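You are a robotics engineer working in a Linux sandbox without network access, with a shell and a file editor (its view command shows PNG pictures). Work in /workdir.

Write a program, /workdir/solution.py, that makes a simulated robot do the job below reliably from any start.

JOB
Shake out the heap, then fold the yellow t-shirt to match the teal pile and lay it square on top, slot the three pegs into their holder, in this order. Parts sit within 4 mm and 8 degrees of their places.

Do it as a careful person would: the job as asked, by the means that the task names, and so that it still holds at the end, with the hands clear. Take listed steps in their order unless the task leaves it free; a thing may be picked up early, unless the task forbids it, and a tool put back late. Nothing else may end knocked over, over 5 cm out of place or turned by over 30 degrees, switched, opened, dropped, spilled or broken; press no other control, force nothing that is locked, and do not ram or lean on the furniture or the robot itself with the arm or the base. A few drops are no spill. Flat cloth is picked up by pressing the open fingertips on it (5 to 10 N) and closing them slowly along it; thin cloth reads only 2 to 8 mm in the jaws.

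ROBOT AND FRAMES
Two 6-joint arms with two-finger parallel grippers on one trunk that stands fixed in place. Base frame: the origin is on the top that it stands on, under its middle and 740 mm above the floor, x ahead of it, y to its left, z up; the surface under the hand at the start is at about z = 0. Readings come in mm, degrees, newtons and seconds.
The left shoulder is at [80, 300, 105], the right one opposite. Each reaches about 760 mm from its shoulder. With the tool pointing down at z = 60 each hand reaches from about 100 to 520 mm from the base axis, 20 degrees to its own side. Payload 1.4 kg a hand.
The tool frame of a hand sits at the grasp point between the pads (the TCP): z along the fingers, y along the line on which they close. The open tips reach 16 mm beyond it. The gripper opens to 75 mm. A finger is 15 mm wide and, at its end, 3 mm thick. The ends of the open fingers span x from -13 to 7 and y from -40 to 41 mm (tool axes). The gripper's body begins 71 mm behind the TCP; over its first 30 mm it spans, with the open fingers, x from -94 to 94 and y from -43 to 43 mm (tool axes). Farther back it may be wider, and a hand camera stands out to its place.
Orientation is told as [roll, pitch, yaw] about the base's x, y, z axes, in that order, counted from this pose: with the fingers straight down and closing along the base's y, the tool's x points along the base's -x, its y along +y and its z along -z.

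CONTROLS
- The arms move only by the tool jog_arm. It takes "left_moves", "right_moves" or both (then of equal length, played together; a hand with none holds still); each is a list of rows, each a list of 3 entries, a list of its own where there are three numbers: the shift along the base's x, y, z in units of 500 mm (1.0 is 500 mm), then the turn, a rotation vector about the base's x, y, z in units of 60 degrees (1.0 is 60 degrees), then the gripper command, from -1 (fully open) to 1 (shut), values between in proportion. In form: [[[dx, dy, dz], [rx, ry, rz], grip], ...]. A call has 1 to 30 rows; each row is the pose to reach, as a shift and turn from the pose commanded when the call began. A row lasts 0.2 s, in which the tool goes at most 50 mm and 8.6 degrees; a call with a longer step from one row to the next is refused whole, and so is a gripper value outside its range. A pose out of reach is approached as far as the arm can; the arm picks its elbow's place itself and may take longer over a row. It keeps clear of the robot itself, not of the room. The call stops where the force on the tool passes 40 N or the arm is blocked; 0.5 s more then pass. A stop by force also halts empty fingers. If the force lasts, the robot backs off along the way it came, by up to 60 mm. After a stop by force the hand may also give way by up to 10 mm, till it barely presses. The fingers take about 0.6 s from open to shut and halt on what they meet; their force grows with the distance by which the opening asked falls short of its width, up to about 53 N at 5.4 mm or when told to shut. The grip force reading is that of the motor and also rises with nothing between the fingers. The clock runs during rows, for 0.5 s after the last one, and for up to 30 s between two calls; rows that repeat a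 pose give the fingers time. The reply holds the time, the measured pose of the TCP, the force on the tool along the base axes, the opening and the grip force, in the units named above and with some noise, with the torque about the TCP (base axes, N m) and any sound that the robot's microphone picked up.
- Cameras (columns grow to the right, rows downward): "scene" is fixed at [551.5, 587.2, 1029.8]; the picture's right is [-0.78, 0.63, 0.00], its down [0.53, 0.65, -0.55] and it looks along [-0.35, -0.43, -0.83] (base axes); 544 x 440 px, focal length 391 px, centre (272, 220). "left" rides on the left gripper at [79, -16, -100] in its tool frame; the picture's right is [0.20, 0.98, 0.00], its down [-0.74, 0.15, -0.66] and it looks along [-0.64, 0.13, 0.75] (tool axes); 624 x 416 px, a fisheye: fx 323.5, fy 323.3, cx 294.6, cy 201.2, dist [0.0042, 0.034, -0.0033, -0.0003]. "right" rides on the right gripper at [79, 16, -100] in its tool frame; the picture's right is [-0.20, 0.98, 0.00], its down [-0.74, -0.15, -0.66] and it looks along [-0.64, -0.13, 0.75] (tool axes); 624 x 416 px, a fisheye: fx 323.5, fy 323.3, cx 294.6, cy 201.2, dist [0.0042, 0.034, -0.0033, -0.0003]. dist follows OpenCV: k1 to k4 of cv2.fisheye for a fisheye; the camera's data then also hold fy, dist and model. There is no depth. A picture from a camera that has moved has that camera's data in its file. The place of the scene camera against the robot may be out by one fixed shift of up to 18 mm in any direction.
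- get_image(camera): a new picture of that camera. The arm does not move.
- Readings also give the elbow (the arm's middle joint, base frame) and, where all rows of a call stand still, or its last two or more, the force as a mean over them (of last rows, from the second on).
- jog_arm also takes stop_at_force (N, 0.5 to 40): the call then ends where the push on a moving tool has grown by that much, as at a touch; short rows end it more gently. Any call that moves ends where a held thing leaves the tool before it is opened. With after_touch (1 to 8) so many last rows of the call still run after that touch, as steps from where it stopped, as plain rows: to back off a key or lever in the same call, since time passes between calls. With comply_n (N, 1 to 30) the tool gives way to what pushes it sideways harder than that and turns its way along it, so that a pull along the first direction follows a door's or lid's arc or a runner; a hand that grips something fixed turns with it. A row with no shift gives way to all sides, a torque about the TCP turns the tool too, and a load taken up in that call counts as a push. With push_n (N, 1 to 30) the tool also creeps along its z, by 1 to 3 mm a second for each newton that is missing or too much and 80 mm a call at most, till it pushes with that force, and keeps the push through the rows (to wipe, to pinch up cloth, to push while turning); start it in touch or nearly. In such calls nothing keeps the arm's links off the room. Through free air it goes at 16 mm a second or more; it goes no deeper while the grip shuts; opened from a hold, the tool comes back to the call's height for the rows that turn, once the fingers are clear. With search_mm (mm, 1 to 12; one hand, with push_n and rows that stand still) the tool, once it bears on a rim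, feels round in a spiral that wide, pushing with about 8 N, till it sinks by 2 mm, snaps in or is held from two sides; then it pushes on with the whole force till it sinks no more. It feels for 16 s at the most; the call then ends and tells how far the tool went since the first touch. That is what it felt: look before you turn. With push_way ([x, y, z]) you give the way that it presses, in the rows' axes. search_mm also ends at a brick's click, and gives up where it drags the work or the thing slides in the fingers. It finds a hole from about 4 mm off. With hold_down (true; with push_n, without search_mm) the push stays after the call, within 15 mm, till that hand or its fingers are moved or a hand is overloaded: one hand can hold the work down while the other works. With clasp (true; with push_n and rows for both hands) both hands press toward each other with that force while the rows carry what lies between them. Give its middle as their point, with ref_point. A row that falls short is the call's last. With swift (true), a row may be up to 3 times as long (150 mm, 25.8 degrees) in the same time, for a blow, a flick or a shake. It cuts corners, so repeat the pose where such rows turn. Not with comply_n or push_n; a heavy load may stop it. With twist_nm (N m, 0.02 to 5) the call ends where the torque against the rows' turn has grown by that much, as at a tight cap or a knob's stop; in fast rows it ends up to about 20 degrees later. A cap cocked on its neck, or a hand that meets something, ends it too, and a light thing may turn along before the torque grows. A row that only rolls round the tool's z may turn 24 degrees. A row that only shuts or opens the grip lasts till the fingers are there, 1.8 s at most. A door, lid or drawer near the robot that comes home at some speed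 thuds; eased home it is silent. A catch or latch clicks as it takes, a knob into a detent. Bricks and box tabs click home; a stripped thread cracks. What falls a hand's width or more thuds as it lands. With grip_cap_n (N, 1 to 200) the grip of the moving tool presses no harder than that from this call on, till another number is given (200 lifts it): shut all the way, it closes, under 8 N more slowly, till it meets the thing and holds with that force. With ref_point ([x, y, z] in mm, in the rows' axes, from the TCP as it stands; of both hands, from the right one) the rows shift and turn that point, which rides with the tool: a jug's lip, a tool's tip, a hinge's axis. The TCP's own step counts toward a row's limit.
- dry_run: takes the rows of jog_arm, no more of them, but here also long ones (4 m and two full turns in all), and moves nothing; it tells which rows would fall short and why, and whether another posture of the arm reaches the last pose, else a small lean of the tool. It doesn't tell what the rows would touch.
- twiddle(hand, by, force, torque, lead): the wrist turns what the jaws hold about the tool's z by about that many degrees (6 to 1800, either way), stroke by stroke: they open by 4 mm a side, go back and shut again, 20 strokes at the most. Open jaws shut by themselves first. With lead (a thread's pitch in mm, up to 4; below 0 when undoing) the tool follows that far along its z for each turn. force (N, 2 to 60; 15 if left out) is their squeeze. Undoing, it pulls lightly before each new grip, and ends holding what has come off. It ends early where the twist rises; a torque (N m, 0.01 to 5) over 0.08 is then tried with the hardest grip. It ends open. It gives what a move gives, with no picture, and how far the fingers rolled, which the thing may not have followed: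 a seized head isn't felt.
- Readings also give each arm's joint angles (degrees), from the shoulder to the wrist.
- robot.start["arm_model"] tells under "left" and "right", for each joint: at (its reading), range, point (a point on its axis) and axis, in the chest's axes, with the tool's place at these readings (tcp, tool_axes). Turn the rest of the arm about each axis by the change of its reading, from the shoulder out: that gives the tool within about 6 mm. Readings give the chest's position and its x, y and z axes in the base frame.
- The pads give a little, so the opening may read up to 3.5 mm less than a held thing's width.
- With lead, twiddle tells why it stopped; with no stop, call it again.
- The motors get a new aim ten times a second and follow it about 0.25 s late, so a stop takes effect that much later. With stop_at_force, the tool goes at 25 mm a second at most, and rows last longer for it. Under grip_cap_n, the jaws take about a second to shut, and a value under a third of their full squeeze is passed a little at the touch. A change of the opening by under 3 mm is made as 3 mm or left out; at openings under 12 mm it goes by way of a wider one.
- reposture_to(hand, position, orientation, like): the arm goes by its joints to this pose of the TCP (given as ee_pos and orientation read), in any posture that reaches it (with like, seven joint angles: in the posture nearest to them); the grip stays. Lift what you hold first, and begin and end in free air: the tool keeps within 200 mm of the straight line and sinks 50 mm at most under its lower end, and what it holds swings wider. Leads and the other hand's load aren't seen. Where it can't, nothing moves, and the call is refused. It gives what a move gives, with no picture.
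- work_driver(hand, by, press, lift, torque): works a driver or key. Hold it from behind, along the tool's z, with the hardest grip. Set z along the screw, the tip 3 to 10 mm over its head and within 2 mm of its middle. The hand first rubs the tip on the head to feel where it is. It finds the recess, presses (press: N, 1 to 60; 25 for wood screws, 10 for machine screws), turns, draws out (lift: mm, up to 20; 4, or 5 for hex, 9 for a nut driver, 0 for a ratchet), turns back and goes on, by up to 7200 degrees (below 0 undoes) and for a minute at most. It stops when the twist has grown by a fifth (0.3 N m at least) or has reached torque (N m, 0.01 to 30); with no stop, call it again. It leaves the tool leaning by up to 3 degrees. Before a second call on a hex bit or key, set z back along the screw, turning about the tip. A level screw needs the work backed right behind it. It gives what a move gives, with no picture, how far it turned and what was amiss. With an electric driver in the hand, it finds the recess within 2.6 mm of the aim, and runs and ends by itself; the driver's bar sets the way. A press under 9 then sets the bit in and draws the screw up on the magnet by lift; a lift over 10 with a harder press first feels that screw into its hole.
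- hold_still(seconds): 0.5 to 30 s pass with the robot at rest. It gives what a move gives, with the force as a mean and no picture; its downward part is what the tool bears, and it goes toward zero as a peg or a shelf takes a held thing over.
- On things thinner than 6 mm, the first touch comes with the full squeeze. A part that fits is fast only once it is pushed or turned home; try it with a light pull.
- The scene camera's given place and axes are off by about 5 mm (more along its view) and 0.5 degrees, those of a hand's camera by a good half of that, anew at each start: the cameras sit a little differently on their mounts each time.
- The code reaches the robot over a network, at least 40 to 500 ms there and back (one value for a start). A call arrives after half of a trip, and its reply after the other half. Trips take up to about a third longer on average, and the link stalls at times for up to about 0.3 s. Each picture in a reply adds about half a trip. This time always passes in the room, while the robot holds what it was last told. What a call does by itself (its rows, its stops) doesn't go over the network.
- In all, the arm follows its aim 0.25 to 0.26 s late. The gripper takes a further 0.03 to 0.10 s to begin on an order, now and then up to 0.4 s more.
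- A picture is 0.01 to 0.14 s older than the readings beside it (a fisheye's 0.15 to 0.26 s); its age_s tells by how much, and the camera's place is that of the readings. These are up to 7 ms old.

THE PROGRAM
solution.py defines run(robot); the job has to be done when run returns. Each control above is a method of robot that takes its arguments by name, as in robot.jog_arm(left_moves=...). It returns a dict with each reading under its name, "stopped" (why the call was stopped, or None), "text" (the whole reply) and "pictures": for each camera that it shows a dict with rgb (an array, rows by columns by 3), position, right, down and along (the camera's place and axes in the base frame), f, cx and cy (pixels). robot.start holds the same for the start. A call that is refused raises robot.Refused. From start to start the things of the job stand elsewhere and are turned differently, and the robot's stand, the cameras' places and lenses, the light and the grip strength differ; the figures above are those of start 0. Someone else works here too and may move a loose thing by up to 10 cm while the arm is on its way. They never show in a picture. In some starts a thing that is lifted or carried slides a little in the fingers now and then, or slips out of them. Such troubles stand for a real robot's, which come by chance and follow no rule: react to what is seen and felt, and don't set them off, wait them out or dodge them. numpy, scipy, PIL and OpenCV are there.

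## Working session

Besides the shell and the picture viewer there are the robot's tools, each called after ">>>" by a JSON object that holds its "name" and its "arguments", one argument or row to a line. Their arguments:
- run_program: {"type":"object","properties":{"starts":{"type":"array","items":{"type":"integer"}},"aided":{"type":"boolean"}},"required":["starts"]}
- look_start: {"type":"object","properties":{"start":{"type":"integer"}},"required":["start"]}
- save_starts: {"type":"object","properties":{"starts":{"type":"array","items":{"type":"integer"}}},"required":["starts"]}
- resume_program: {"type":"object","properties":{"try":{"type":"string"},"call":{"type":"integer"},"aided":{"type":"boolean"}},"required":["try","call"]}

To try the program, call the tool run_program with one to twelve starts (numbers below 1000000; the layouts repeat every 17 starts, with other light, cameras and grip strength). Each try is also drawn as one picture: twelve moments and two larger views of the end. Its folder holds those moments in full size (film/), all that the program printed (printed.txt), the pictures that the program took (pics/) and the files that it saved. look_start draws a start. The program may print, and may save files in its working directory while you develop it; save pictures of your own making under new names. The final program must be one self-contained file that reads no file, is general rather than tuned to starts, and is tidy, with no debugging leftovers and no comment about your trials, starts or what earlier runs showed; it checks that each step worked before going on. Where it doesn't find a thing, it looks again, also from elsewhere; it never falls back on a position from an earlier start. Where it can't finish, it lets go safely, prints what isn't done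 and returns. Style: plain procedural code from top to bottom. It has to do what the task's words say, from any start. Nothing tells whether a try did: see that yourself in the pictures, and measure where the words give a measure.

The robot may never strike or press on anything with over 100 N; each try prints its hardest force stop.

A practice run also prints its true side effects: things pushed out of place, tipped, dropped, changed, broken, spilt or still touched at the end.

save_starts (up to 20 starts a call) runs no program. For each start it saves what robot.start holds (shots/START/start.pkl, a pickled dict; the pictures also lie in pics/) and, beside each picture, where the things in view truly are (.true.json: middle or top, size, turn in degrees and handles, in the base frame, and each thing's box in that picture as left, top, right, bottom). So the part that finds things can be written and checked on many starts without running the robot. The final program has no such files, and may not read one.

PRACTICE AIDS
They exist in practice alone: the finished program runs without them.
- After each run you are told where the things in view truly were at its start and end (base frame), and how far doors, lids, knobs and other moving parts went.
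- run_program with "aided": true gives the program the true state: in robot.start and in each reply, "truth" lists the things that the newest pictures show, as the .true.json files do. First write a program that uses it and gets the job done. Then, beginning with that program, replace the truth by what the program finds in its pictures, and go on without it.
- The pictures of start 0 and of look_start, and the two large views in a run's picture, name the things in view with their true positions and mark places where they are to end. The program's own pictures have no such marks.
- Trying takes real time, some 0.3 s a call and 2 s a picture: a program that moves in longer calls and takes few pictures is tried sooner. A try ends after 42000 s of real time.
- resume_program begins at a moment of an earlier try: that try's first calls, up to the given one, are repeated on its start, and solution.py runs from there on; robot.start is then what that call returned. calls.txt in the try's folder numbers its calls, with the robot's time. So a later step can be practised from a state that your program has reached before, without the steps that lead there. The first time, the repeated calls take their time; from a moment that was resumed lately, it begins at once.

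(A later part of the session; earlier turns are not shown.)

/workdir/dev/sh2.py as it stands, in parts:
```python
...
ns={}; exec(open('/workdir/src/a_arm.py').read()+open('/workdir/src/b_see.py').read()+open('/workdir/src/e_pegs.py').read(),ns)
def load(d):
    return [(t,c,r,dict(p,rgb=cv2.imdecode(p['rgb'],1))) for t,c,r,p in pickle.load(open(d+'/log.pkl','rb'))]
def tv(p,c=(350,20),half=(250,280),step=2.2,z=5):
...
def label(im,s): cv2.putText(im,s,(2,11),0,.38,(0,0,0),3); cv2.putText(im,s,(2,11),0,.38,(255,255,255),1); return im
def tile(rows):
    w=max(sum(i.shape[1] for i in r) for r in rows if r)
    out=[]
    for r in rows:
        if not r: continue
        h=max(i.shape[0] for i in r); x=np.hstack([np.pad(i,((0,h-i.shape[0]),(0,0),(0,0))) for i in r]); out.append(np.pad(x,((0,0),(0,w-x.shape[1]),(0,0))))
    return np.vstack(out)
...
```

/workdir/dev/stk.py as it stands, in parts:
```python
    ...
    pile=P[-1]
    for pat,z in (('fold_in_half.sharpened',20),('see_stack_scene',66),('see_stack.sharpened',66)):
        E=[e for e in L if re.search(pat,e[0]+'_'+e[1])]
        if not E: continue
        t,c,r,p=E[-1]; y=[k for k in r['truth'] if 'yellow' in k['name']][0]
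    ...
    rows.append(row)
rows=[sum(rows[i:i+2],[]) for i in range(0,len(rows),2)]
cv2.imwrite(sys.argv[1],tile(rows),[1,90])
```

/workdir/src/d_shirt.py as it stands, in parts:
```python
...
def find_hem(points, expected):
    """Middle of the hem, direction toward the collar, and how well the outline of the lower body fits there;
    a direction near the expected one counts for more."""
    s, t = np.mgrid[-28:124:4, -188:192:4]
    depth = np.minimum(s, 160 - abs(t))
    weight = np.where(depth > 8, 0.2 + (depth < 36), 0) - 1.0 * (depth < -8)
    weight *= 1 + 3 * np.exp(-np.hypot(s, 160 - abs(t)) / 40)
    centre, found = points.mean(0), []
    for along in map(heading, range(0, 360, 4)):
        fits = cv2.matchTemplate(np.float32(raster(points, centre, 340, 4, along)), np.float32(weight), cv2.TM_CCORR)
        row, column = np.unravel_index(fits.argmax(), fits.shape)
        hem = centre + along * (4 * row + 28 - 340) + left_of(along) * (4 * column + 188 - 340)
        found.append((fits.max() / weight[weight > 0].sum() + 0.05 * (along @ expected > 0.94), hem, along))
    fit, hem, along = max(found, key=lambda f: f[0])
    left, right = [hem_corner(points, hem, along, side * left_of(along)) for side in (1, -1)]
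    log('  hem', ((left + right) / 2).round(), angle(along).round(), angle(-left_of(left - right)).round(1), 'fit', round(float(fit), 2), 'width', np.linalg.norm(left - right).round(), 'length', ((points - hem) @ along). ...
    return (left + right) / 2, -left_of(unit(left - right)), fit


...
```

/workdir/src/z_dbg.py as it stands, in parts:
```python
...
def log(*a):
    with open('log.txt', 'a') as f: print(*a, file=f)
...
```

>>> {"name": "run_program", "arguments": {
  "starts": [1,4,8,2,3,5,6,7,9,0,12,14],
  "aided": true
}}

```text
start 1: the program ran to its end; ended at 400 s after 210 calls; force stops 0; side effects: none; picture: runs/026_start1/film.png
truly, at the start (base frame, mm): yellow t-shirt middle [347.0, 174.0, 33.0], its own corners (two of the hem, then the upper outer ends) [[412.0, 177.0, 2.0], [357.0, 179.0, 1.0], [319.0, 272.0, 1.0], [404.0, 96.0, 6.0]], the middle of its top edge [265.0, 180.0, 2.0], 20% lying open; peg holder middle [500.0, -392.0, 8.0], turned 86.0 degrees; red peg middle [501.0, -587.0, 17.0], turned 93.0 degrees; red peg middle [498.0, -540.0, 17.0], turned 93.0 degrees; red peg middle [496.0, -493.0, 17.0], turned 93.0 degrees; folded teal t-shirt middle [275.0, -494.0, 39.0], turned 96.0 degrees; folded teal t-shirt middle [274.0, -501.0, 18.0], turned 93.0 degrees; laundry board middle [278.0, -497.0, 4.0], turned 95.0 degrees; checked napkin middle [223.0, -722.0, 25.0], its own corners [[254.0, -725.0, 1.0], [195.0, -649.0, 5.0], [148.0, -725.0, 39.0], [313.0, -754.0, 2.0]], 20% lying open; clothes peg board middle [498.0, -540.0, 4.0], turned 93.0 degrees
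truly, at the end (base frame, mm): yellow t-shirt middle [380.0, -11.0, 9.0], its own corners (two of the hem, then the upper outer ends) [[546.0, 177.0, 13.0], [294.0, 215.0, 2.0], [249.0, -60.0, 6.0], [507.0, -189.0, 16.0]], the middle of its top edge [360.0, -142.0, 2.0], 70% lying open; peg holder middle [500.0, -392.0, 8.0], turned 86.0 degrees; red peg middle [501.0, -587.0, 17.0], turned 93.0 degrees; red peg middle [498.0, -540.0, 17.0], turned 93.0 degrees; red peg middle [496.0, -493.0, 17.0], turned 93.0 degrees; folded teal t-shirt middle [275.0, -494.0, 39.0], turned 96.0 degrees; folded teal t-shirt middle [274.0, -501.0, 18.0], turned 93.0 degrees; laundry board middle [278.0, -497.0, 4.0], turned 95.0 degrees; checked napkin middle [223.0, -722.0, 25.0], its own corners [[254.0, -725.0, 1.0], [195.0, -649.0, 5.0], [148.0, -725.0, 39.0], [313.0, -754.0, 2.0]], 20% lying open; clothes peg board middle [498.0, -540.0, 4.0], turned 93.0 degrees
STOPPED the shirt does not come to lie flat

start 4: the program ran to its end; ended at 364 s after 268 calls; force stops 0; side effects: none; picture: runs/026_start4/film.png
truly, at the start (base frame, mm): yellow t-shirt middle [347.0, 174.0, 33.0], its own corners (two of the hem, then the upper outer ends) [[412.0, 177.0, 2.0], [357.0, 179.0, 1.0], [319.0, 272.0, 1.0], [404.0, 96.0, 6.0]], the middle of its top edge [265.0, 180.0, 2.0], 20% lying open; peg holder middle [497.0, -395.0, 8.0], turned 90.0 degrees; red peg middle [499.0, -588.0, 17.0], turned 90.0 degrees; red peg middle [499.0, -541.0, 17.0], turned 90.0 degrees; red peg middle [499.0, -494.0, 17.0], turned 90.0 degrees; folded teal t-shirt middle [277.0, -469.0, 39.0], turned 95.0 degrees; folded teal t-shirt middle [276.0, -475.0, 18.0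], turned 93.0 degrees; laundry board middle [280.0, -471.0, 4.0], turned 94.0 degrees; checked napkin middle [223.0, -722.0, 25.0], its own corners [[254.0, -725.0, 1.0], [195.0, -649.0, 5.0], [148.0, -725.0, 39.0], [313.0, -754.0, 2.0]], 20% lying open; clothes peg board middle [499.0, -541.0, 4.0], turned 90.0 degrees
truly, at the end (base frame, mm): yellow t-shirt middle [284.0, -477.0, 67.0], its own corners (two of the hem, then the upper outer ends) [[202.0, -542.0, 74.0], [194.0, -451.0, 56.0], [241.0, -530.0, 77.0], [284.0, -493.0, 64.0]], the middle of its top edge [183.0, -475.0, 52.0], 24% lying open; peg holder middle [498.0, -402.0, 8.0], turned 89.0 degrees; red peg middle [498.0, -433.0, 17.0], turned 89.0 degrees; red peg middle [499.0, -401.0, 17.0], turned 89.0 degrees; red peg middle [499.0, -372.0, 17.0], turned 89.0 degrees; folded teal t-shirt middle [277.0, -469.0, 39.0], turned 95.0 degrees; folded teal t-shirt middle [276.0, -475.0, 18.0], turned 93.0 degrees; laundry board middle [280.0, -471.0, 4.0], turned 94.0 degrees; checked napkin middle [223.0, -722.0, 25.0], its own corners [[254.0, -725.0, 1.0], [195.0, -649.0, 5.0], [148.0, -725.0, 39.0], [313.0, -754.0, 2.0]], 20% lying open; clothes peg board middle [499.0, -541.0, 4.0], turned 90.0 degrees

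start 8: the program ran to its end; ended at 374 s after 281 calls; force stops 0; side effects: none; picture: runs/026_start8/film.png
truly, at the start (base frame, mm): yellow t-shirt middle [347.0, 174.0, 33.0], its own corners (two of the hem, then the upper outer ends) [[412.0, 177.0, 2.0], [357.0, 179.0, 1.0], [319.0, 272.0, 1.0], [404.0, 96.0, 6.0]], the middle of its top edge [265.0, 180.0, 2.0], 20% lying open; peg holder middle [497.0, -396.0, 8.0], turned 86.0 degrees; red peg middle [497.0, -587.0, 17.0], turned 90.0 degrees; red peg middle [497.0, -540.0, 17.0], turned 90.0 degrees; red peg middle [497.0, -493.0, 17.0], turned 90.0 degrees; folded teal t-shirt middle [284.0, -476.0, 39.0], turned 95.0 degrees; folded teal t-shirt middle [283.0, -482.0, 18.0], turned 92.0 degrees; laundry board middle [287.0, -479.0, 4.0], turned 93.0 degrees; checked napkin middle [223.0, -722.0, 25.0], its own corners [[254.0, -725.0, 1.0], [195.0, -649.0, 5.0], [148.0, -725.0, 39.0], [313.0, -754.0, 2.0]], 20% lying open; clothes peg board middle [497.0, -540.0, 4.0], turned 90.0 degrees
truly, at the end (base frame, mm): yellow t-shirt middle [300.0, -469.0, 67.0], its own corners (two of the hem, then the upper outer ends) [[223.0, -516.0, 55.0], [214.0, -452.0, 55.0], [252.0, -508.0, 63.0], [337.0, -557.0, 51.0]], the middle of its top edge [200.0, -442.0, 56.0], 25% lying open; peg holder middle [499.0, -388.0, 8.0], turned 87.0 degrees; red peg middle [498.0, -418.0, 17.0], turned 86.0 degrees; red peg middle [499.0, -389.0, 17.0], turned 87.0 degrees; red peg middle [499.0, -359.0, 17.0], turned 87.0 degrees; checked napkin middle [223.0, -722.0, 25.0], its own corners [[254.0, -725.0, 1.0], [195.0, -649.0, 5.0], [148.0, -725.0, 39.0], [313.0, -754.0, 2.0]], 20%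 lying open; folded teal t-shirt middle [284.0, -476.0, 39.0], turned 95.0 degrees; folded teal t-shirt middle [283.0, -482.0, 18.0], turned 92.0 degrees; laundry board middle [287.0, -479.0, 4.0], turned 93.0 degrees

start 2: the program ran to its end; ended at 480 s after 287 calls; force stops 0; side effects: none; picture: runs/026_start2/film.png
truly, at the start (base frame, mm): yellow t-shirt middle [357.0, 186.0, 33.0], its own corners (two of the hem, then the upper outer ends) [[292.0, 183.0, 2.0], [347.0, 181.0, 1.0], [385.0, 88.0, 1.0], [300.0, 264.0, 6.0]], the middle of its top edge [439.0, 180.0, 2.0], 20% lying open; peg holder middle [494.0, -391.0, 8.0], turned 91.0 degrees; red peg middle [490.0, -585.0, 17.0], turned 87.0 degrees; red peg middle [493.0, -538.0, 17.0], turned 87.0 degrees; red peg middle [495.0, -491.0, 17.0], turned 87.0 degrees; folded teal t-shirt middle [284.0, -519.0, 39.0], turned 90.0 degrees; folded teal t-shirt middle [285.0, -522.0, 18.0], turned 88.0 degrees; laundry board middle [287.0, -522.0, 4.0], turned 89.0 degrees; checked napkin middle [223.0, -722.0, 25.0], its own corners [[254.0, -725.0, 1.0], [195.0, -649.0, 5.0], [148.0, -725.0, 39.0], [313.0, -754.0, 2.0]], 20% lying open; clothes peg board middle [493.0, -538.0, 4.0], turned 87.0 degrees
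truly, at the end (base frame, mm): yellow t-shirt middle [470.0, -3.0, 7.0], its own corners (two of the hem, then the upper outer ends) [[288.0, -168.0, 5.0], [262.0, 117.0, 2.0], [574.0, 221.0, 11.0], [580.0, -218.0, 12.0]], the middle of its top edge [481.0, 10.0, 6.0], 71% lying open; peg holder middle [493.0, -404.0, 8.0], turned 92.0 degrees; red peg middle [492.0, -435.0, 17.0], turned 92.0 degrees; red peg middle [492.0, -405.0, 17.0], turned 92.0 degrees; red peg middle [491.0, -374.0, 17.0], turned 92.0 degrees; checked napkin middle [223.0, -722.0, 25.0], its own corners [[254.0, -725.0, 1.0], [195.0, -649.0, 5.0], [148.0, -725.0, 39.0], [313.0, -754.0, 2.0]], 20% lying open
STOPPED the shirt does not come to lie flat
Trying again, as the holder is not where it was seen

start 3: the program ran to its end; ended at 382 s after 258 calls; force stops 0; side effects: none; picture: runs/026_start3/film.png
truly, at the start (base frame, mm): yellow t-shirt middle [357.0, 186.0, 33.0], its own corners (two of the hem, then the upper outer ends) [[292.0, 183.0, 2.0], [347.0, 181.0, 1.0], [385.0, 88.0, 1.0], [300.0, 264.0, 6.0]], the middle of its top edge [439.0, 180.0, 2.0], 20% lying open; peg holder middle [493.0, -392.0, 8.0], turned 84.0 degrees; red peg middle [497.0, -587.0, 17.0], turned 90.0 degrees; red peg middle [497.0, -540.0, 17.0], turned 90.0 degrees; red peg middle [497.0, -493.0, 17.0], turned 90.0 degrees; folded teal t-shirt middle [282.0, -498.0, 39.0], turned 91.0 degrees; folded teal t-shirt middle [284.0, -501.0, 18.0], turned 89.0 degrees; laundry board middle [285.0, -501.0, 4.0], turned 90.0 degrees; checked napkin middle [223.0, -722.0, 25.0], its own corners [[254.0, -725.0, 1.0], [195.0, -649.0, 5.0], [148.0, -725.0, 39.0], [313.0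, -754.0, 2.0]], 20% lying open; clothes peg board middle [497.0, -540.0, 4.0], turned 90.0 degrees; goods board middle [282.0, 325.0, -236.0], turned 90.0 degrees; seeder beak board middle [257.0, -625.0, -232.0], turned 90.0 degrees; cup board middle [337.0, 130.0, -225.0], turned 90.0 degrees; seeder cover board middle [257.0, -365.0, -230.0], turned 90.0 degrees
truly, at the end (base frame, mm): yellow t-shirt middle [297.0, -500.0, 65.0], its own corners (two of the hem, then the upper outer ends) [[204.0, -550.0, 61.0], [211.0, -497.0, 58.0], [234.0, -538.0, 75.0], [208.0, -470.0, 63.0]], the middle of its top edge [193.0, -490.0, 53.0], 24% lying open; peg holder middle [494.0, -398.0, 8.0], turned 83.0 degrees; red peg middle [492.0, -429.0, 17.0], turned 84.0 degrees; red peg middle [494.0, -398.0, 17.0], turned 83.0 degrees; red peg middle [497.0, -368.0, 17.0], turned 83.0 degrees; folded teal t-shirt middle [282.0, -498.0, 39.0], turned 91.0 degrees; folded teal t-shirt middle [284.0, -501.0, 18.0], turned 89.0 degrees; laundry board middle [285.0, -501.0, 4.0], turned 90.0 degrees; checked napkin middle [223.0, -722.0, 25.0], its own corners [[254.0, -725.0, 1.0], [195.0, -649.0, 5.0], [148.0, -725.0, 39.0], [313.0, -754.0, 2.0]], 20% lying open; clothes peg board middle [497.0, -540.0, 4.0], turned 90.0 degrees; seeder beak board middle [257.0, -625.0, -232.0], turned 90.0 degrees; seeder cover board middle [257.0, -365.0, -230.0], turned 90.0 degrees

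start 5: the program ran to its end; ended at 425 s after 280 calls; force stops 0; side effects: none; picture: runs/026_start5/film.png
truly, at the start (base frame, mm): yellow t-shirt middle [357.0, 186.0, 33.0], its own corners (two of the hem, then the upper outer ends) [[292.0, 183.0, 2.0], [347.0, 181.0, 1.0], [385.0, 88.0, 1.0], [300.0, 264.0, 6.0]], the middle of its top edge [439.0, 180.0, 2.0], 20% lying open; peg holder middle [497.0, -395.0, 8.0], turned 90.0 degrees; red peg middle [505.0, -593.0, 17.0], turned 95.0 degrees; red peg middle [500.0, -546.0, 17.0], turned 95.0 degrees; red peg middle [496.0, -500.0, 17.0], turned 95.0 degrees; folded teal t-shirt middle [282.0, -486.0, 39.0], turned 89.0 degrees; folded teal t-shirt middle [284.0, -488.0, 18.0], turned 87.0 degrees; laundry board middle [285.0, -489.0, 4.0], turned 88.0 degrees; checked napkin middle [223.0, -722.0, 25.0], its own corners [[254.0, -725.0, 1.0], [195.0, -649.0, 5.0], [148.0, -725.0, 39.0], [313.0, -754.0, 2.0]], 20% lying open; clothes peg board middle [500.0, -546.0, 4.0], turned 95.0 degrees
truly, at the end (base frame, mm): yellow t-shirt middle [294.0, -496.0, 65.0], its own corners (two of the hem, then the upper outer ends) [[204.0, -551.0, 54.0], [216.0, -484.0, 53.0], [270.0, -487.0, 65.0], [219.0, -493.0, 61.0]], the middle of its top edge [177.0, -482.0, 51.0], 28% lying open; peg holder middle [497.0, -383.0, 8.0], turned 95.0 degrees; red peg middle [501.0, -414.0, 17.0], turned 95.0 degrees; red peg middle [499.0, -383.0, 17.0], turned 95.0 degrees; red peg middle [495.0, -354.0, 17.0], turned 94.0 degrees; folded teal t-shirt middle [282.0, -486.0, 39.0], turned 89.0 degrees; folded teal t-shirt middle [284.0, -488.0, 18.0], turned 87.0 degrees; laundry board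 middle [285.0, -489.0, 4.0], turned 88.0 degrees; checked napkin middle [223.0, -722.0, 25.0], its own corners [[254.0, -725.0, 1.0], [195.0, -649.0, 5.0], [148.0, -725.0, 39.0], [313.0, -754.0, 2.0]], 20% lying open; clothes peg board middle [500.0, -546.0, 4.0], turned 95.0 degrees

start 6: the program ran to its end; ended at 591 s after 390 calls; force stops 0; side effects: none; picture: runs/026_start6/film.png
truly, at the start (base frame, mm): yellow t-shirt middle [357.0, 186.0, 33.0], its own corners (two of the hem, then the upper outer ends) [[292.0, 183.0, 2.0], [347.0, 181.0, 1.0], [385.0, 88.0, 1.0], [300.0, 264.0, 6.0]], the middle of its top edge [439.0, 180.0, 2.0], 20% lying open; peg holder middle [497.0, -395.0, 8.0], turned 90.0 degrees; red peg middle [497.0, -587.0, 17.0], turned 90.0 degrees; red peg middle [497.0, -540.0, 17.0], turned 90.0 degrees; red peg middle [497.0, -493.0, 17.0], turned 90.0 degrees; folded teal t-shirt middle [287.0, -481.0, 39.0], turned 87.0 degrees; folded teal t-shirt middle [288.0, -481.0, 18.0], turned 85.0 degrees; laundry board middle [289.0, -484.0, 4.0], turned 86.0 degrees; checked napkin middle [223.0, -722.0, 25.0], its own corners [[254.0, -725.0, 1.0], [195.0, -649.0, 5.0], [148.0, -725.0, 39.0], [313.0, -754.0, 2.0]], 20% lying open; clothes peg board middle [497.0, -540.0, 4.0], turned 90.0 degrees
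truly, at the end (base frame, mm): yellow t-shirt middle [300.0, -483.0, 66.0], its own corners (two of the hem, then the upper outer ends) [[219.0, -511.0, 68.0], [218.0, -454.0, 52.0], [236.0, -505.0, 61.0], [315.0, -491.0, 56.0]], the middle of its top edge [180.0, -468.0, 51.0], 27% lying open; peg holder middle [479.0, -395.0, 8.0], turned 91.0 degrees; red peg middle [478.0, -424.0, 17.0], turned 91.0 degrees; red peg middle [480.0, -364.0, 17.0], turned 90.0 degrees; red peg middle [477.0, -394.0, 17.0], turned 91.0 degrees; folded teal t-shirt middle [286.0, -481.0, 39.0], turned 88.0 degrees; folded teal t-shirt middle [287.0, -482.0, 18.0], turned 85.0 degrees; laundry board middle [288.0, -484.0, 4.0], turned 86.0 degrees; checked napkin middle [223.0, -722.0, 25.0], its own corners [[254.0, -725.0, 1.0], [195.0, -649.0, 5.0], [148.0, -725.0, 39.0], [313.0, -754.0, 2.0]], 20% lying open; clothes peg board middle [497.0, -540.0, 4.0], turned 90.0 degrees
Trying again, as the peg does not go into its slot

start 7: the program ran to its end; ended at 379 s after 285 calls; force stops 0; side effects: none; picture: runs/026_start7/film.png
truly, at the start (base frame, mm): yellow t-shirt middle [357.0, 186.0, 33.0], its own corners (two of the hem, then the upper outer ends) [[292.0, 183.0, 2.0], [347.0, 181.0, 1.0], [385.0, 88.0, 1.0], [300.0, 264.0, 6.0]], the middle of its top edge [439.0, 180.0, 2.0], 20% lying open; peg holder middle [508.0, -397.0, 8.0], turned 94.0 degrees; red peg middle [499.0, -595.0, 17.0], turned 94.0 degrees; red peg middle [496.0, -548.0, 17.0], turned 94.0 degrees; red peg middle [493.0, -501.0, 17.0], turned 94.0 degrees; folded teal t-shirt middle [281.0, -501.0, 39.0], turned 88.0 degrees; folded teal t-shirt middle [282.0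, -502.0, 18.0], turned 86.0 degrees; laundry board middle [283.0, -504.0, 4.0], turned 87.0 degrees; checked napkin middle [223.0, -722.0, 25.0], its own corners [[254.0, -725.0, 1.0], [195.0, -649.0, 5.0], [148.0, -725.0, 39.0], [313.0, -754.0, 2.0]], 20% lying open; clothes peg board middle [496.0, -548.0, 4.0], turned 94.0 degrees
truly, at the end (base frame, mm): yellow t-shirt middle [324.0, 94.0, 14.0], its own corners (two of the hem, then the upper outer ends) [[350.0, 20.0, 8.0], [283.0, -85.0, 14.0], [359.0, 161.0, 25.0], [424.0, 10.0, 9.0]], the middle of its top edge [371.0, 259.0, 2.0], 38% lying open; peg holder middle [511.0, -396.0, 8.0], turned 96.0 degrees; red peg middle [515.0, -425.0, 17.0], turned 96.0 degrees; red peg middle [512.0, -396.0, 17.0], turned 96.0 degrees; red peg middle [509.0, -366.0, 17.0], turned 96.0 degrees; folded teal t-shirt middle [281.0, -501.0, 39.0], turned 88.0 degrees; folded teal t-shirt middle [282.0, -502.0, 18.0], turned 86.0 degrees; laundry board middle [283.0, -504.0, 4.0], turned 87.0 degrees; checked napkin middle [223.0, -722.0, 25.0], its own corners [[254.0, -725.0, 1.0], [195.0, -649.0, 5.0], [148.0, -725.0, 39.0], [313.0, -754.0, 2.0]], 20% lying open; clothes peg board middle [496.0, -548.0, 4.0], turned 94.0 degrees
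STOPPED the cloth slipped from the fingers

start 9: the program ran to its end; ended at 224 s after 166 calls; force stops 0; side effects: none; picture: runs/026_start9/film.png
truly, at the start (base frame, mm): yellow t-shirt middle [357.0, 186.0, 33.0], its own corners (two of the hem, then the upper outer ends) [[292.0, 183.0, 2.0], [347.0, 181.0, 1.0], [385.0, 88.0, 1.0], [300.0, 264.0, 6.0]], the middle of its top edge [439.0, 180.0, 2.0], 20% lying open; peg holder middle [497.0, -395.0, 8.0], turned 90.0 degrees; red peg middle [497.0, -587.0, 17.0], turned 90.0 degrees; red peg middle [497.0, -540.0, 17.0], turned 90.0 degrees; red peg middle [497.0, -493.0, 17.0], turned 90.0 degrees; folded teal t-shirt middle [278.0, -443.0, 39.0], turned 88.0 degrees; folded teal t-shirt middle [279.0, -444.0, 18.0], turned 86.0 degrees; laundry board middle [280.0, -446.0, 4.0], turned 87.0 degrees; checked napkin middle [223.0, -722.0, 25.0], its own corners [[254.0, -725.0, 1.0], [195.0, -649.0, 5.0], [148.0, -725.0, 39.0], [313.0, -754.0, 2.0]], 20% lying open; clothes peg board middle [497.0, -540.0, 4.0], turned 90.0 degrees
truly, at the end (base frame, mm): yellow t-shirt middle [357.0, 186.0, 33.0], its own corners (two of the hem, then the upper outer ends) [[292.0, 183.0, 2.0], [347.0, 181.0, 1.0], [385.0, 88.0, 1.0], [300.0, 264.0, 6.0]], the middle of its top edge [439.0, 180.0, 2.0], 20% lying open; peg holder middle [492.0, -395.0, 8.0], turned 95.0 degrees; red peg middle [496.0, -426.0, 17.0], turned 95.0 degrees; red peg middle [491.0, -396.0, 17.0], turned 94.0 degrees; red peg middle [489.0, -365.0, 17.0], turned 94.0 degrees; folded teal t-shirt middle [278.0, -443.0, 39.0], turned 88.0 degrees; folded teal t-shirt middle [279.0, -444.0, 18.0], turned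 86.0 degrees; laundry board middle [280.0, -446.0, 4.0], turned 87.0 degrees; checked napkin middle [223.0, -722.0, 25.0], its own corners [[254.0, -725.0, 1.0], [195.0, -649.0, 5.0], [148.0, -725.0, 39.0], [313.0, -754.0, 2.0]], 20% lying open; clothes peg board middle [497.0, -540.0, 4.0], turned 90.0 degrees
Trying again, as the cloth is not where it was seen
Trying again, as the cloth is not where it was seen
Trying again, as the cloth is not where it was seen
Trying again, as the cloth is not where it was seen
Trying again, as the cloth is not where it was seen
Trying again, as the cloth is not where it was seen
Trying again, as the cloth is not where it was seen
Trying again, as the cloth is not where it was seen
STOPPED the shirt does not come to lie flat

start 0: the program ran to its end; ended at 418 s after 286 calls; force stops 0; side effects: none; picture: runs/026_start0/film.png
truly, at the start (base frame, mm): yellow t-shirt middle [357.0, 336.0, 33.0], its own corners (two of the hem, then the upper outer ends) [[292.0, 333.0, 2.0], [347.0, 331.0, 1.0], [385.0, 238.0, 1.0], [300.0, 414.0, 6.0]], the middle of its top edge [439.0, 330.0, 2.0], 20% lying open; peg holder middle [497.0, -245.0, 8.0], turned 90.0 degrees; red peg middle [495.0, -444.0, 17.0], turned 80.0 degrees; red peg middle [503.0, -398.0, 17.0], turned 80.0 degrees; red peg middle [511.0, -351.0, 17.0], turned 80.0 degrees; folded teal t-shirt middle [282.0, -361.0, 39.0], turned 92.0 degrees; folded teal t-shirt middle [283.0, -365.0, 18.0], turned 90.0 degrees; laundry board middle [285.0, -364.0, 4.0], turned 91.0 degrees; clothes peg board middle [503.0, -398.0, 4.0], turned 80.0 degrees; checked napkin middle [223.0, -572.0, 25.0], its own corners [[254.0, -575.0, 1.0],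 [195.0, -499.0, 5.0], [148.0, -575.0, 39.0], [313.0, -604.0, 2.0]], 20% lying open
truly, at the end (base frame, mm): yellow t-shirt middle [287.0, -377.0, 66.0], its own corners (two of the hem, then the upper outer ends) [[215.0, -431.0, 51.0], [215.0, -344.0, 62.0], [225.0, -412.0, 72.0], [211.0, -363.0, 57.0]], the middle of its top edge [179.0, -363.0, 51.0], 26% lying open; peg holder middle [498.0, -251.0, 8.0], turned 89.0 degrees; red peg middle [497.0, -282.0, 17.0], turned 90.0 degrees; red peg middle [498.0, -221.0, 17.0], turned 90.0 degrees; red peg middle [499.0, -251.0, 17.0], turned 90.0 degrees; checked napkin middle [223.0, -572.0, 25.0], its own corners [[254.0, -575.0, 1.0], [195.0, -499.0, 5.0], [148.0, -575.0, 39.0], [313.0, -604.0, 2.0]], 20% lying open; folded teal t-shirt middle [282.0, -361.0, 39.0], turned 92.0 degrees; folded teal t-shirt middle [283.0, -365.0, 18.0], turned 90.0 degrees; laundry board middle [285.0, -364.0, 4.0], turned 91.0 degrees; clothes peg board middle [503.0, -398.0, 4.0], turned 80.0 degrees

start 12: the program ran to its end; ended at 391 s after 256 calls; force stops 0; side effects: none; picture: runs/026_start12/film.png
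truly, at the start (base frame, mm): yellow t-shirt middle [347.0, 324.0, 33.0], its own corners (two of the hem, then the upper outer ends) [[412.0, 327.0, 2.0], [357.0, 329.0, 1.0], [319.0, 422.0, 1.0], [404.0, 246.0, 6.0]], the middle of its top edge [265.0, 330.0, 2.0], 20% lying open; peg holder middle [513.0, -240.0, 8.0], turned 84.0 degrees; red peg middle [509.0, -446.0, 17.0], turned 88.0 degrees; red peg middle [511.0, -399.0, 17.0], turned 88.0 degrees; red peg middle [512.0, -352.0, 17.0], turned 88.0 degrees; folded teal t-shirt middle [280.0, -321.0, 39.0], turned 92.0 degrees; folded teal t-shirt middle [282.0, -325.0, 18.0], turned 89.0 degrees; laundry board middle [283.0, -324.0, 4.0], turned 91.0 degrees; clothes peg board middle [511.0, -399.0, 4.0], turned 88.0 degrees; checked napkin middle [223.0, -572.0, 25.0], its own corners [[254.0, -575.0, 1.0], [195.0, -499.0, 5.0], [148.0, -575.0, 39.0], [313.0, -604.0, 2.0]], 20% lying open
truly, at the end (base frame, mm): yellow t-shirt middle [293.0, -331.0, 68.0], its own corners (two of the hem, then the upper outer ends) [[219.0, -341.0, 54.0], [265.0, -268.0, 51.0], [262.0, -309.0, 66.0], [303.0, -360.0, 59.0]], the middle of its top edge [208.0, -311.0, 51.0], 24% lying open; peg holder middle [512.0, -252.0, 8.0], turned 83.0 degrees; red peg middle [510.0, -282.0, 17.0], turned 84.0 degrees; red peg middle [512.0, -251.0, 17.0], turned 83.0 degrees; red peg middle [517.0, -222.0, 17.0], turned 83.0 degrees; checked napkin middle [223.0, -572.0, 25.0], its own corners [[254.0, -575.0, 1.0], [195.0, -499.0, 5.0], [148.0, -575.0, 39.0], [313.0, -604.0, 2.0]], 20% lying open; folded teal t-shirt middle [280.0, -321.0, 39.0], turned 92.0 degrees; folded teal t-shirt middle [282.0, -325.0, 18.0], turned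 89.0 degrees; laundry board middle [283.0, -324.0, 4.0], turned 91.0 degrees; clothes peg board middle [511.0, -399.0, 4.0], turned 88.0 degrees

start 14: the program ran to its end; ended at 448 s after 280 calls; force stops 0; side effects: none; picture: runs/026_start14/film.png
truly, at the start (base frame, mm): yellow t-shirt middle [358.0, 336.0, 32.0], its own corners (two of the hem, then the upper outer ends) [[292.0, 333.0, 2.0], [347.0, 331.0, 1.0], [385.0, 238.0, 1.0], [300.0, 414.0, 6.0]], the middle of its top edge [439.0, 330.0, 2.0], 20% lying open; peg holder middle [512.0, -244.0, 8.0], turned 87.0 degrees; red peg middle [497.0, -437.0, 17.0], turned 90.0 degrees; red peg middle [497.0, -390.0, 17.0], turned 90.0 degrees; red peg middle [497.0, -343.0, 17.0], turned 90.0 degrees; folded teal t-shirt middle [279.0, -366.0, 39.0], turned 93.0 degrees; folded teal t-shirt middle [280.0, -371.0, 18.0], turned 90.0 degrees; clothes peg board middle [497.0, -390.0, 4.0], turned 90.0 degrees; laundry board middle [282.0, -369.0, 4.0], turned 92.0 degrees; checked napkin middle [223.0, -572.0, 25.0], its own corners [[254.0, -575.0, 1.0], [195.0, -499.0, 5.0], [148.0, -575.0, 39.0], [313.0, -604.0, 2.0]], 20% lying open
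truly, at the end (base frame, mm): yellow t-shirt middle [289.0, -375.0, 67.0], its own corners (two of the hem, then the upper outer ends) [[187.0, -429.0, 51.0], [212.0, -350.0, 54.0], [242.0, -417.0, 75.0], [210.0, -351.0, 69.0]], the middle of its top edge [191.0, -359.0, 61.0], 25% lying open; peg holder middle [511.0, -253.0, 8.0], turned 86.0 degrees; red peg middle [509.0, -283.0, 17.0], turned 86.0 degrees; red peg middle [510.0, -252.0, 17.0], turned 86.0 degrees; red peg middle [512.0, -223.0, 17.0], turned 86.0 degrees; checked napkin middle [223.0, -572.0, 25.0], its own corners [[254.0, -575.0, 1.0], [195.0, -499.0, 5.0], [148.0, -575.0, 39.0], [313.0, -604.0, 2.0]], 20% lying open; folded teal t-shirt middle [279.0, -366.0, 39.0], turned 93.0 degrees; folded teal t-shirt middle [280.0, -371.0, 18.0], turned 90.0 degrees; laundry board middle [282.0, -369.0, 4.0], turned 92.0 degrees; clothes peg board middle [497.0, -390.0, 4.0], turned 90.0 degrees
```

```bash
cd /workdir; sed -i 's/rows=\[sum(rows\[i:i+2\],\[\]) for i in range(0,len(rows),2)\]/rows=[sum(rows[i:i+2],[]) for i in range(0,len(rows),2)]/; s/if not E: continue/if not E: row.append(np.zeros((245,245,3),np.uint8)); continue/' dev/stk.py; python dev/stk.py /tmp/m.png runs/026_start{1,4,8,3,5,6,7,0,12,14}; for i in 1 4 8 3 5 6 7 0 12 14; do echo "== $i"; grep "STACK\|packet\|edges\|cuff\|MISS\|SETBACK" runs/026_start$i/log.txt | sed 's/(np.float32//; s/, array.*//' | cut -c1-130; done
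```

```text
== 1
  cuff 306.0 222.0
  edges left [74, 76, 76, 74, 71, 72, 75]
  cuff 283.0 199.0
  edges right [74, 75, 80, 75, 74, 80, 82]
  edges left [66, 68, 71, 73, 72, 72, 75]
MISS ['left', 'right']
  packet [235. -12.] -6.0 222.0 178.0 fill 0.9 neck (1.2395365)
  STACK near/far -112.0 122.0 right/left -111.0 118.0 turn -2.0 230.0 228.0 fill 0.79 neck (1.9860275)
== 4
  cuff 310.0 237.0
  edges left [68, 71, 72, 72, 72, 71, 70]
  cuff 300.0 210.0
  edges right [75, 73, 73, 68, 66, 66, 73]
  edges left [64, 67, 71, 72, 70, 71, 69]
MISS ['right']
  packet [228. -34.] 5.2 221.0 153.0 fill 0.88 neck (1.3959448)
  STACK near/far -107.0 112.0 right/left -99.0 97.0 turn 2.0 219.0 196.0 fill 0.81 neck (1.5950513)
== 8
MISS ['left']
  cuff 369.0 228.0
  edges left [81, 84, 84, 84, 82, 79, 79]
  cuff 286.0 181.0
  edges right [79, 78, 80, 78, 78, 83, 88]
  edges left [71, 75, 78, 78, 78, 77, 77]
  packet [244.   7.] -0.0 208.0 186.0 fill 0.88 neck (0.8675375)
  STACK near/far -101.0 119.0 right/left -100.0 110.0 turn -5.0 219.0 201.0 fill 0.84 neck (0.26572394)
== 3
  cuff 359.0 191.0
  edges left [63, 65, 65, 64, 63, 58, 58]
  cuff 367.0 193.0
  edges right [74, 73, 68, 62, 56, 53, 55]
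  edges left [56, 58, 62, 65, 83, 110, 76]
  packet [238.  -5.] 3.9 228.0 146.0 fill 0.91 neck (0.40262973)
  STACK near/far -102.0 127.0 right/left -99.0 93.0 turn 3.0 229.0 191.0 fill 0.81 neck (1.2771922)
== 5
  cuff 326.0 181.0
  edges left [70, 74, 76, 80, 81, 80, 81]
  cuff 358.0 193.0
  edges right [75, 77, 79, 78, 76, 75, 71]
  edges left [69, 71, 74, 80, 83, 86, 86]
  packet [244.   9.] -0.0 218.0 180.0 fill 0.83 neck (1.2057002)
  STACK near/far -107.0 113.0 right/left -167.0 107.0 turn 0.0 220.0 274.0 fill 0.73 neck (1.174434)
== 6
  cuff 325.0 233.0
  edges left [69, 72, 77, 81, 79, 76, 74]
  cuff 316.0 242.0
  edges right [73, 76, 77, 76, 75, 72, 68]
  edges left [65, 69, 75, 80, 80, 79, 76]
  packet [244.   1.] 5.4 219.0 179.0 fill 0.9 neck (1.2818639)
  STACK near/far -110.0 121.0 right/left -102.0 112.0 turn -2.0 229.0 213.0 fill 0.88 neck (1.4757044)
SETBACK the peg does not go into its slot
== 7
MISS ['right']
  cuff 336.0 244.0
  edges left [78, 82, 84, 84, 86, 86, 84]
MISS ['right']
  cuff 336.0 195.0
  edges right [76, 76, 30, 75, 79, 81, -15]
  edges left [72, 78, 82, 85, 87, 87, 83]
MISS ['right']
MISS ['right']
== 0
  cuff 323.0 243.0
  edges left [77, 79, 81, 82, 81, 82, 77]
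  cuff 334.0 233.0
  edges right [67, 65, 63, 62, 59, 53, 54]
  edges left [74, 78, 84, 88, 91, 113, 87]
MISS ['right']
  packet [214.  33.] 8.6 224.0 165.0 fill 0.9 neck (0.8345487)
MISS ['left']
  STACK near/far -114.0 109.0 right/left -115.0 92.0 turn -3.0 220.0 208.0 fill 0.78 neck (1.2018213)
== 12
  cuff 312.0 229.0
  edges left [74, 75, 77, 77, 77, 77, 74]
  cuff 320.0 213.0
  edges right [79, 82, 80, 76, 74, 83, 84]
  edges left [71, 73, 76, 78, 80, 79, 74]
  packet [246.  43.] 13.2 218.0 170.0 fill 0.91 neck (0.92064774)
  STACK near/far -102.0 102.0 right/left -105.0 97.0 turn 2.0 204.0 202.0 fill 0.82 neck (0.5253606)
== 14
  cuff 341.0 235.0
  edges left [80, 80, 81, 77, 77, 76, 74]
  cuff 362.0 179.0
  edges right [67, 71, 70, 67, 63, 61, 56]
  edges left [79, 80, 80, 79, 81, 82, 83]
MISS ['right']
  packet [240.  42.] 5.5 214.0 167.0 fill 0.9 neck (1.2612462)
  STACK near/far -104.0 114.0 right/left -105.0 101.0 turn -2.0 217.0 205.0 fill 0.81 neck (0.43846723)
```

View /tmp/m.png

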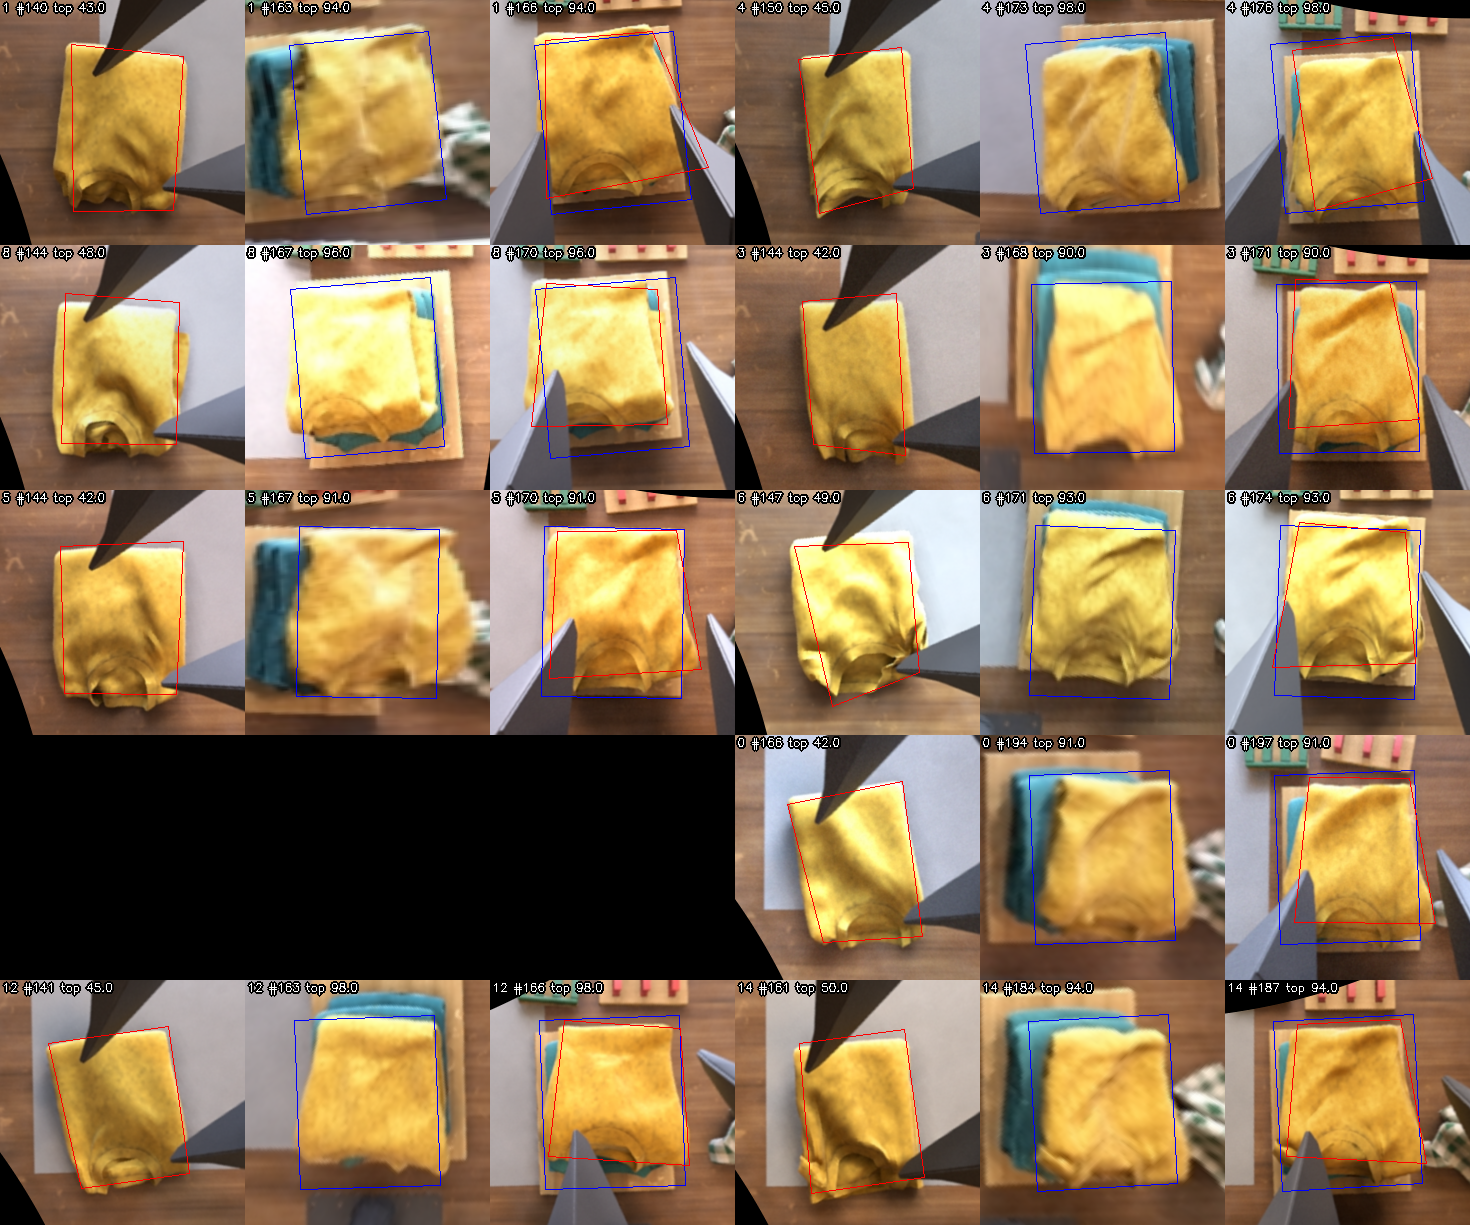

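```bash
cd /workdir; cat > dev/hang.py <<'E'
import sys; sys.path.insert(0,'/workdir/dev')
from sh2 import *
rows=[]
for d in sys.argv[2:]:
    L=load(d); row=[]
    pile=[k for e in L for k in (e[2].get('truth') or []) if 'teal' in k['name'] and k['centre'][2]>30][-1]
    for t,c,r,p in L:
        if c=='scene' and re.search('stack',t) and 'see_pile' not in t:
            u,v=ns['project'](p,np.array(pile['centre'])+[-30,0,80]); u,v=int(u),int(v)
            im=np.pad(p['rgb'],((100,100),(100,100),(0,0)))[v+100-60:v+100+60,u+100-62:u+100+62,::-1]
            row.append(label(cv2.resize(im,None,fx=2,fy=2,interpolation=cv2.INTER_CUBIC),'%s #%d %s'%(d.split('start')[-1],r['n'],t[:12])))
    rows.append(row[:3])
rows=[sum(rows[i:i+2],[]) for i in range(0,len(rows),2)]
cv2.imwrite(sys.argv[1],tile(rows))
E
python dev/hang.py /tmp/m.png runs/026_start{1,4,8,3,5,6,0,12}
```

```text
(no output)
```

View /tmp/m.png

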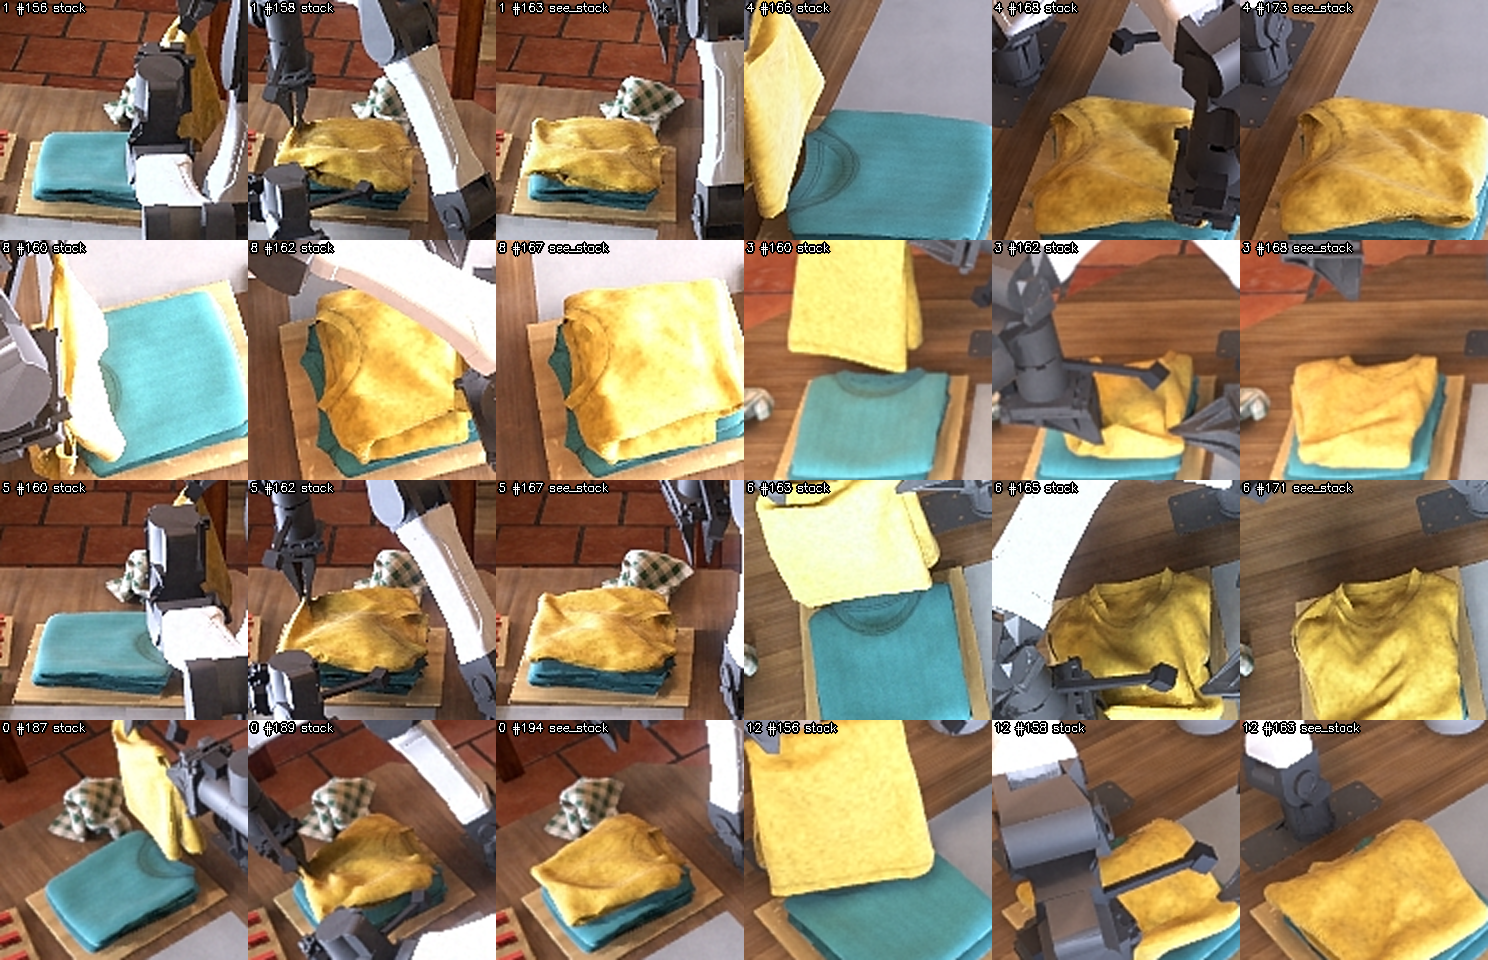

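```bash
cd /workdir; cat > dev/flare.py <<'E'
import sys; sys.path.insert(0,'/workdir/dev')
from sh2 import *
def quad(y,u,c):
    v=ns['left_of'](u); P=(np.array(y['corners'])[:,:2]-c)@np.c_[u,v]
    far=P[np.argsort(P[:,0])[2:]]; near=P[np.argsort(P[:,0])[:2]]
    far=far[np.argsort(-far[:,1])]; near=near[np.argsort(-near[:,1])]
    return far,near
for d in sys.argv[1:]:
    L=[(t,c,r) for t,c,r,p in pickle.load(open(d+'/log.pkl','rb'))]
    pile=[k for e in L for k in (e[2].get('truth') or []) if 'teal' in k['name'] and k['centre'][2]>30][-1]
    out=d[5:].ljust(12)
    for pat in ('fold_in_half.sharpened','see_stack.sharpened'):
        E=[e for e in L if re.search(pat,e[0])]
        if not E: continue
        y=[k for k in E[-1][2]['truth'] if 'yellow' in k['name']][0]
        if 'half' in pat:
            far,near=quad(y,np.array([1.,0]),np.zeros(2)); out+=' table W %3.0f/%3.0f L %3.0f/%3.0f top %d |'%(np.linalg.norm(far[0]-far[1]),np.linalg.norm(near[0]-near[1]),np.linalg.norm(far[0]-near[0]),np.linalg.norm(far[1]-near[1]),y['top_z'])
        else:
            far,near=quad(y,ns['heading'](pile['yaw']-90),np.array(pile['centre'][:2])); out+=' pile W %3.0f/%3.0f farL%s farR%s nearL%s nearR%s top %d'%(np.linalg.norm(far[0]-far[1]),np.linalg.norm(near[0]-near[1]),*[str(x.round().astype(int)).replace(' ',',').replace(',,',',').replace('[,','[') for x in (*far,*near)],y['top_z'])
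    print(out)
E
python dev/flare.py runs/023_start* runs/026_start* | grep pile; python - <<'E'
import pickle
L=pickle.load(open('/workdir/runs/026_start6/log.pkl','rb'))
for k in L[-1][2]['truth']:
    if 'shirt' in k['name']: print(k)
E
```

```text
023_start13  table W 186/181 L 184/171 top 37 | pile W 180/210 farL[87,84] farR[88,-96] nearL[-98,114] nearR[-77,-94] top 95
023_start15  table W 189/185 L 190/199 top 41 | pile W 183/219 farL[103,96] farR[113,-87] nearL[-88,98] nearR[-77,-120] top 90
023_start16  table W 178/186 L 203/187 top 38 | pile W 166/200 farL[91,77] farR[99,-89] nearL[-100,,92] nearR[-108,-108] top 87
023_start18  table W 189/193 L 194/185 top 35 | pile W 184/206 farL[91,85] farR[86,-99] nearL[-100,,97] nearR[-103,-109] top 89
023_start21  table W 196/174 L 221/232 top 34 | pile W 189/261 farL[214,33] farR[96,-115] nearL[78,142] nearR[-93,-56] top 81
023_start25  table W 183/174 L 189/196 top 42 | pile W 170/205 farL[101,81] farR[102,-88] nearL[-92,102] nearR[-88,-103] top 93
023_start30  table W 183/187 L 184/197 top 38 | pile W 177/224 farL[78,86] farR[98,-89] nearL[-89,104] nearR[-90,-120] top 87
023_start32  table W 178/179 L 176/165 top 54 | pile W 173/213 farL[76,87] farR[84,-86] nearL[-121,,96] nearR[-101,-116] top 97
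023_start33  table W 186/173 L 196/194 top 40 | pile W 178/220 farL[87,83] farR[94,-95] nearL[-105,,99] nearR[-91,-120] top 87
023_start8   table W 189/182 L 197/198 top 42 | pile W 211/147 farL[-123,,28] farR[51,-92] nearL[-207,-43] nearR[-131,-169] top 104
026_start0   table W 158/134 L 192/211 top 42 | pile W 136/190 farL[110,48] farR[104,-88] nearL[-85,75] nearR[-93,-115] top 91
026_start1   table W 152/136 L 225/208 top 43 | pile W 145/223 farL[120,79] farR[117,-67] nearL[-92,100] nearR[-74,-122] top 94
026_start12  table W 164/148 L 201/200 top 45 | pile W 156/190 farL[113,61] farR[97,-94] nearL[-70,89] nearR[-89,-100] top 98
026_start14  table W 142/154 L 203/202 top 50 | pile W 139/190 farL[108,62] farR[108,-77] nearL[-68,87] nearR[-87,-103] top 94
026_start3   table W 127/126 L 194/218 top 42 | pile W 126/177 farL[120,68] farR[115,-58] nearL[-81,81] nearR[-72,-96] top 90
026_start4   table W 140/131 L 211/192 top 45 | pile W 136/164 farL[103,65] farR[109,-71] nearL[-115,,54] nearR[-85,-107] top 98
026_start5   table W 166/150 L 199/206 top 42 | pile W 160/206 farL[109,76] farR[112,-84] nearL[-90,84] nearR[-75,-121] top 91
026_start6   table W 154/126 L 221/177 top 49 | pile W 144/193 farL[120,69] farR[111,-74] nearL[-78,99] nearR[-66,-93] top 93
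026_start8   table W 154/154 L 202/191 top 48 | pile W 151/184 farL[121,80] farR[100,-70] nearL[-70,117] nearR[-83,-67] top 96
{'name': 'yellow t-shirt', 'centre': [300.0, -483.0, 66.0], 'corners': [[211.0, -379.0, 61.0], [216.0, -572.0, 67.0], [393.0, -558.0, 74.0], [407.0, -415.0, 55.0]], 'top_z': 93.0, 'own_corners': [[219.0, -511.0, 68.0], [218.0, -454.0, 52.0], [236.0, -505.0, 61.0], [315.0, -491.0, 56.0]], 'lies_open': 0.27, 'neck': [180.0, -468.0, 51.0]}
{'name': 'folded teal t-shirt', 'centre': [286.0, -481.0, 39.0], 'size': [189.0, 229.0, 21.0], 'yaw': 88.0, 'tilt': 0, 'foot_top_z': [29.0, 50.0]}
{'name': 'folded teal t-shirt', 'centre': [287.0, -482.0, 18.0], 'size': [189.0, 229.0, 21.0], 'yaw': 85.0, 'tilt': 0, 'foot_top_z': [6.0, 30.0]}
```

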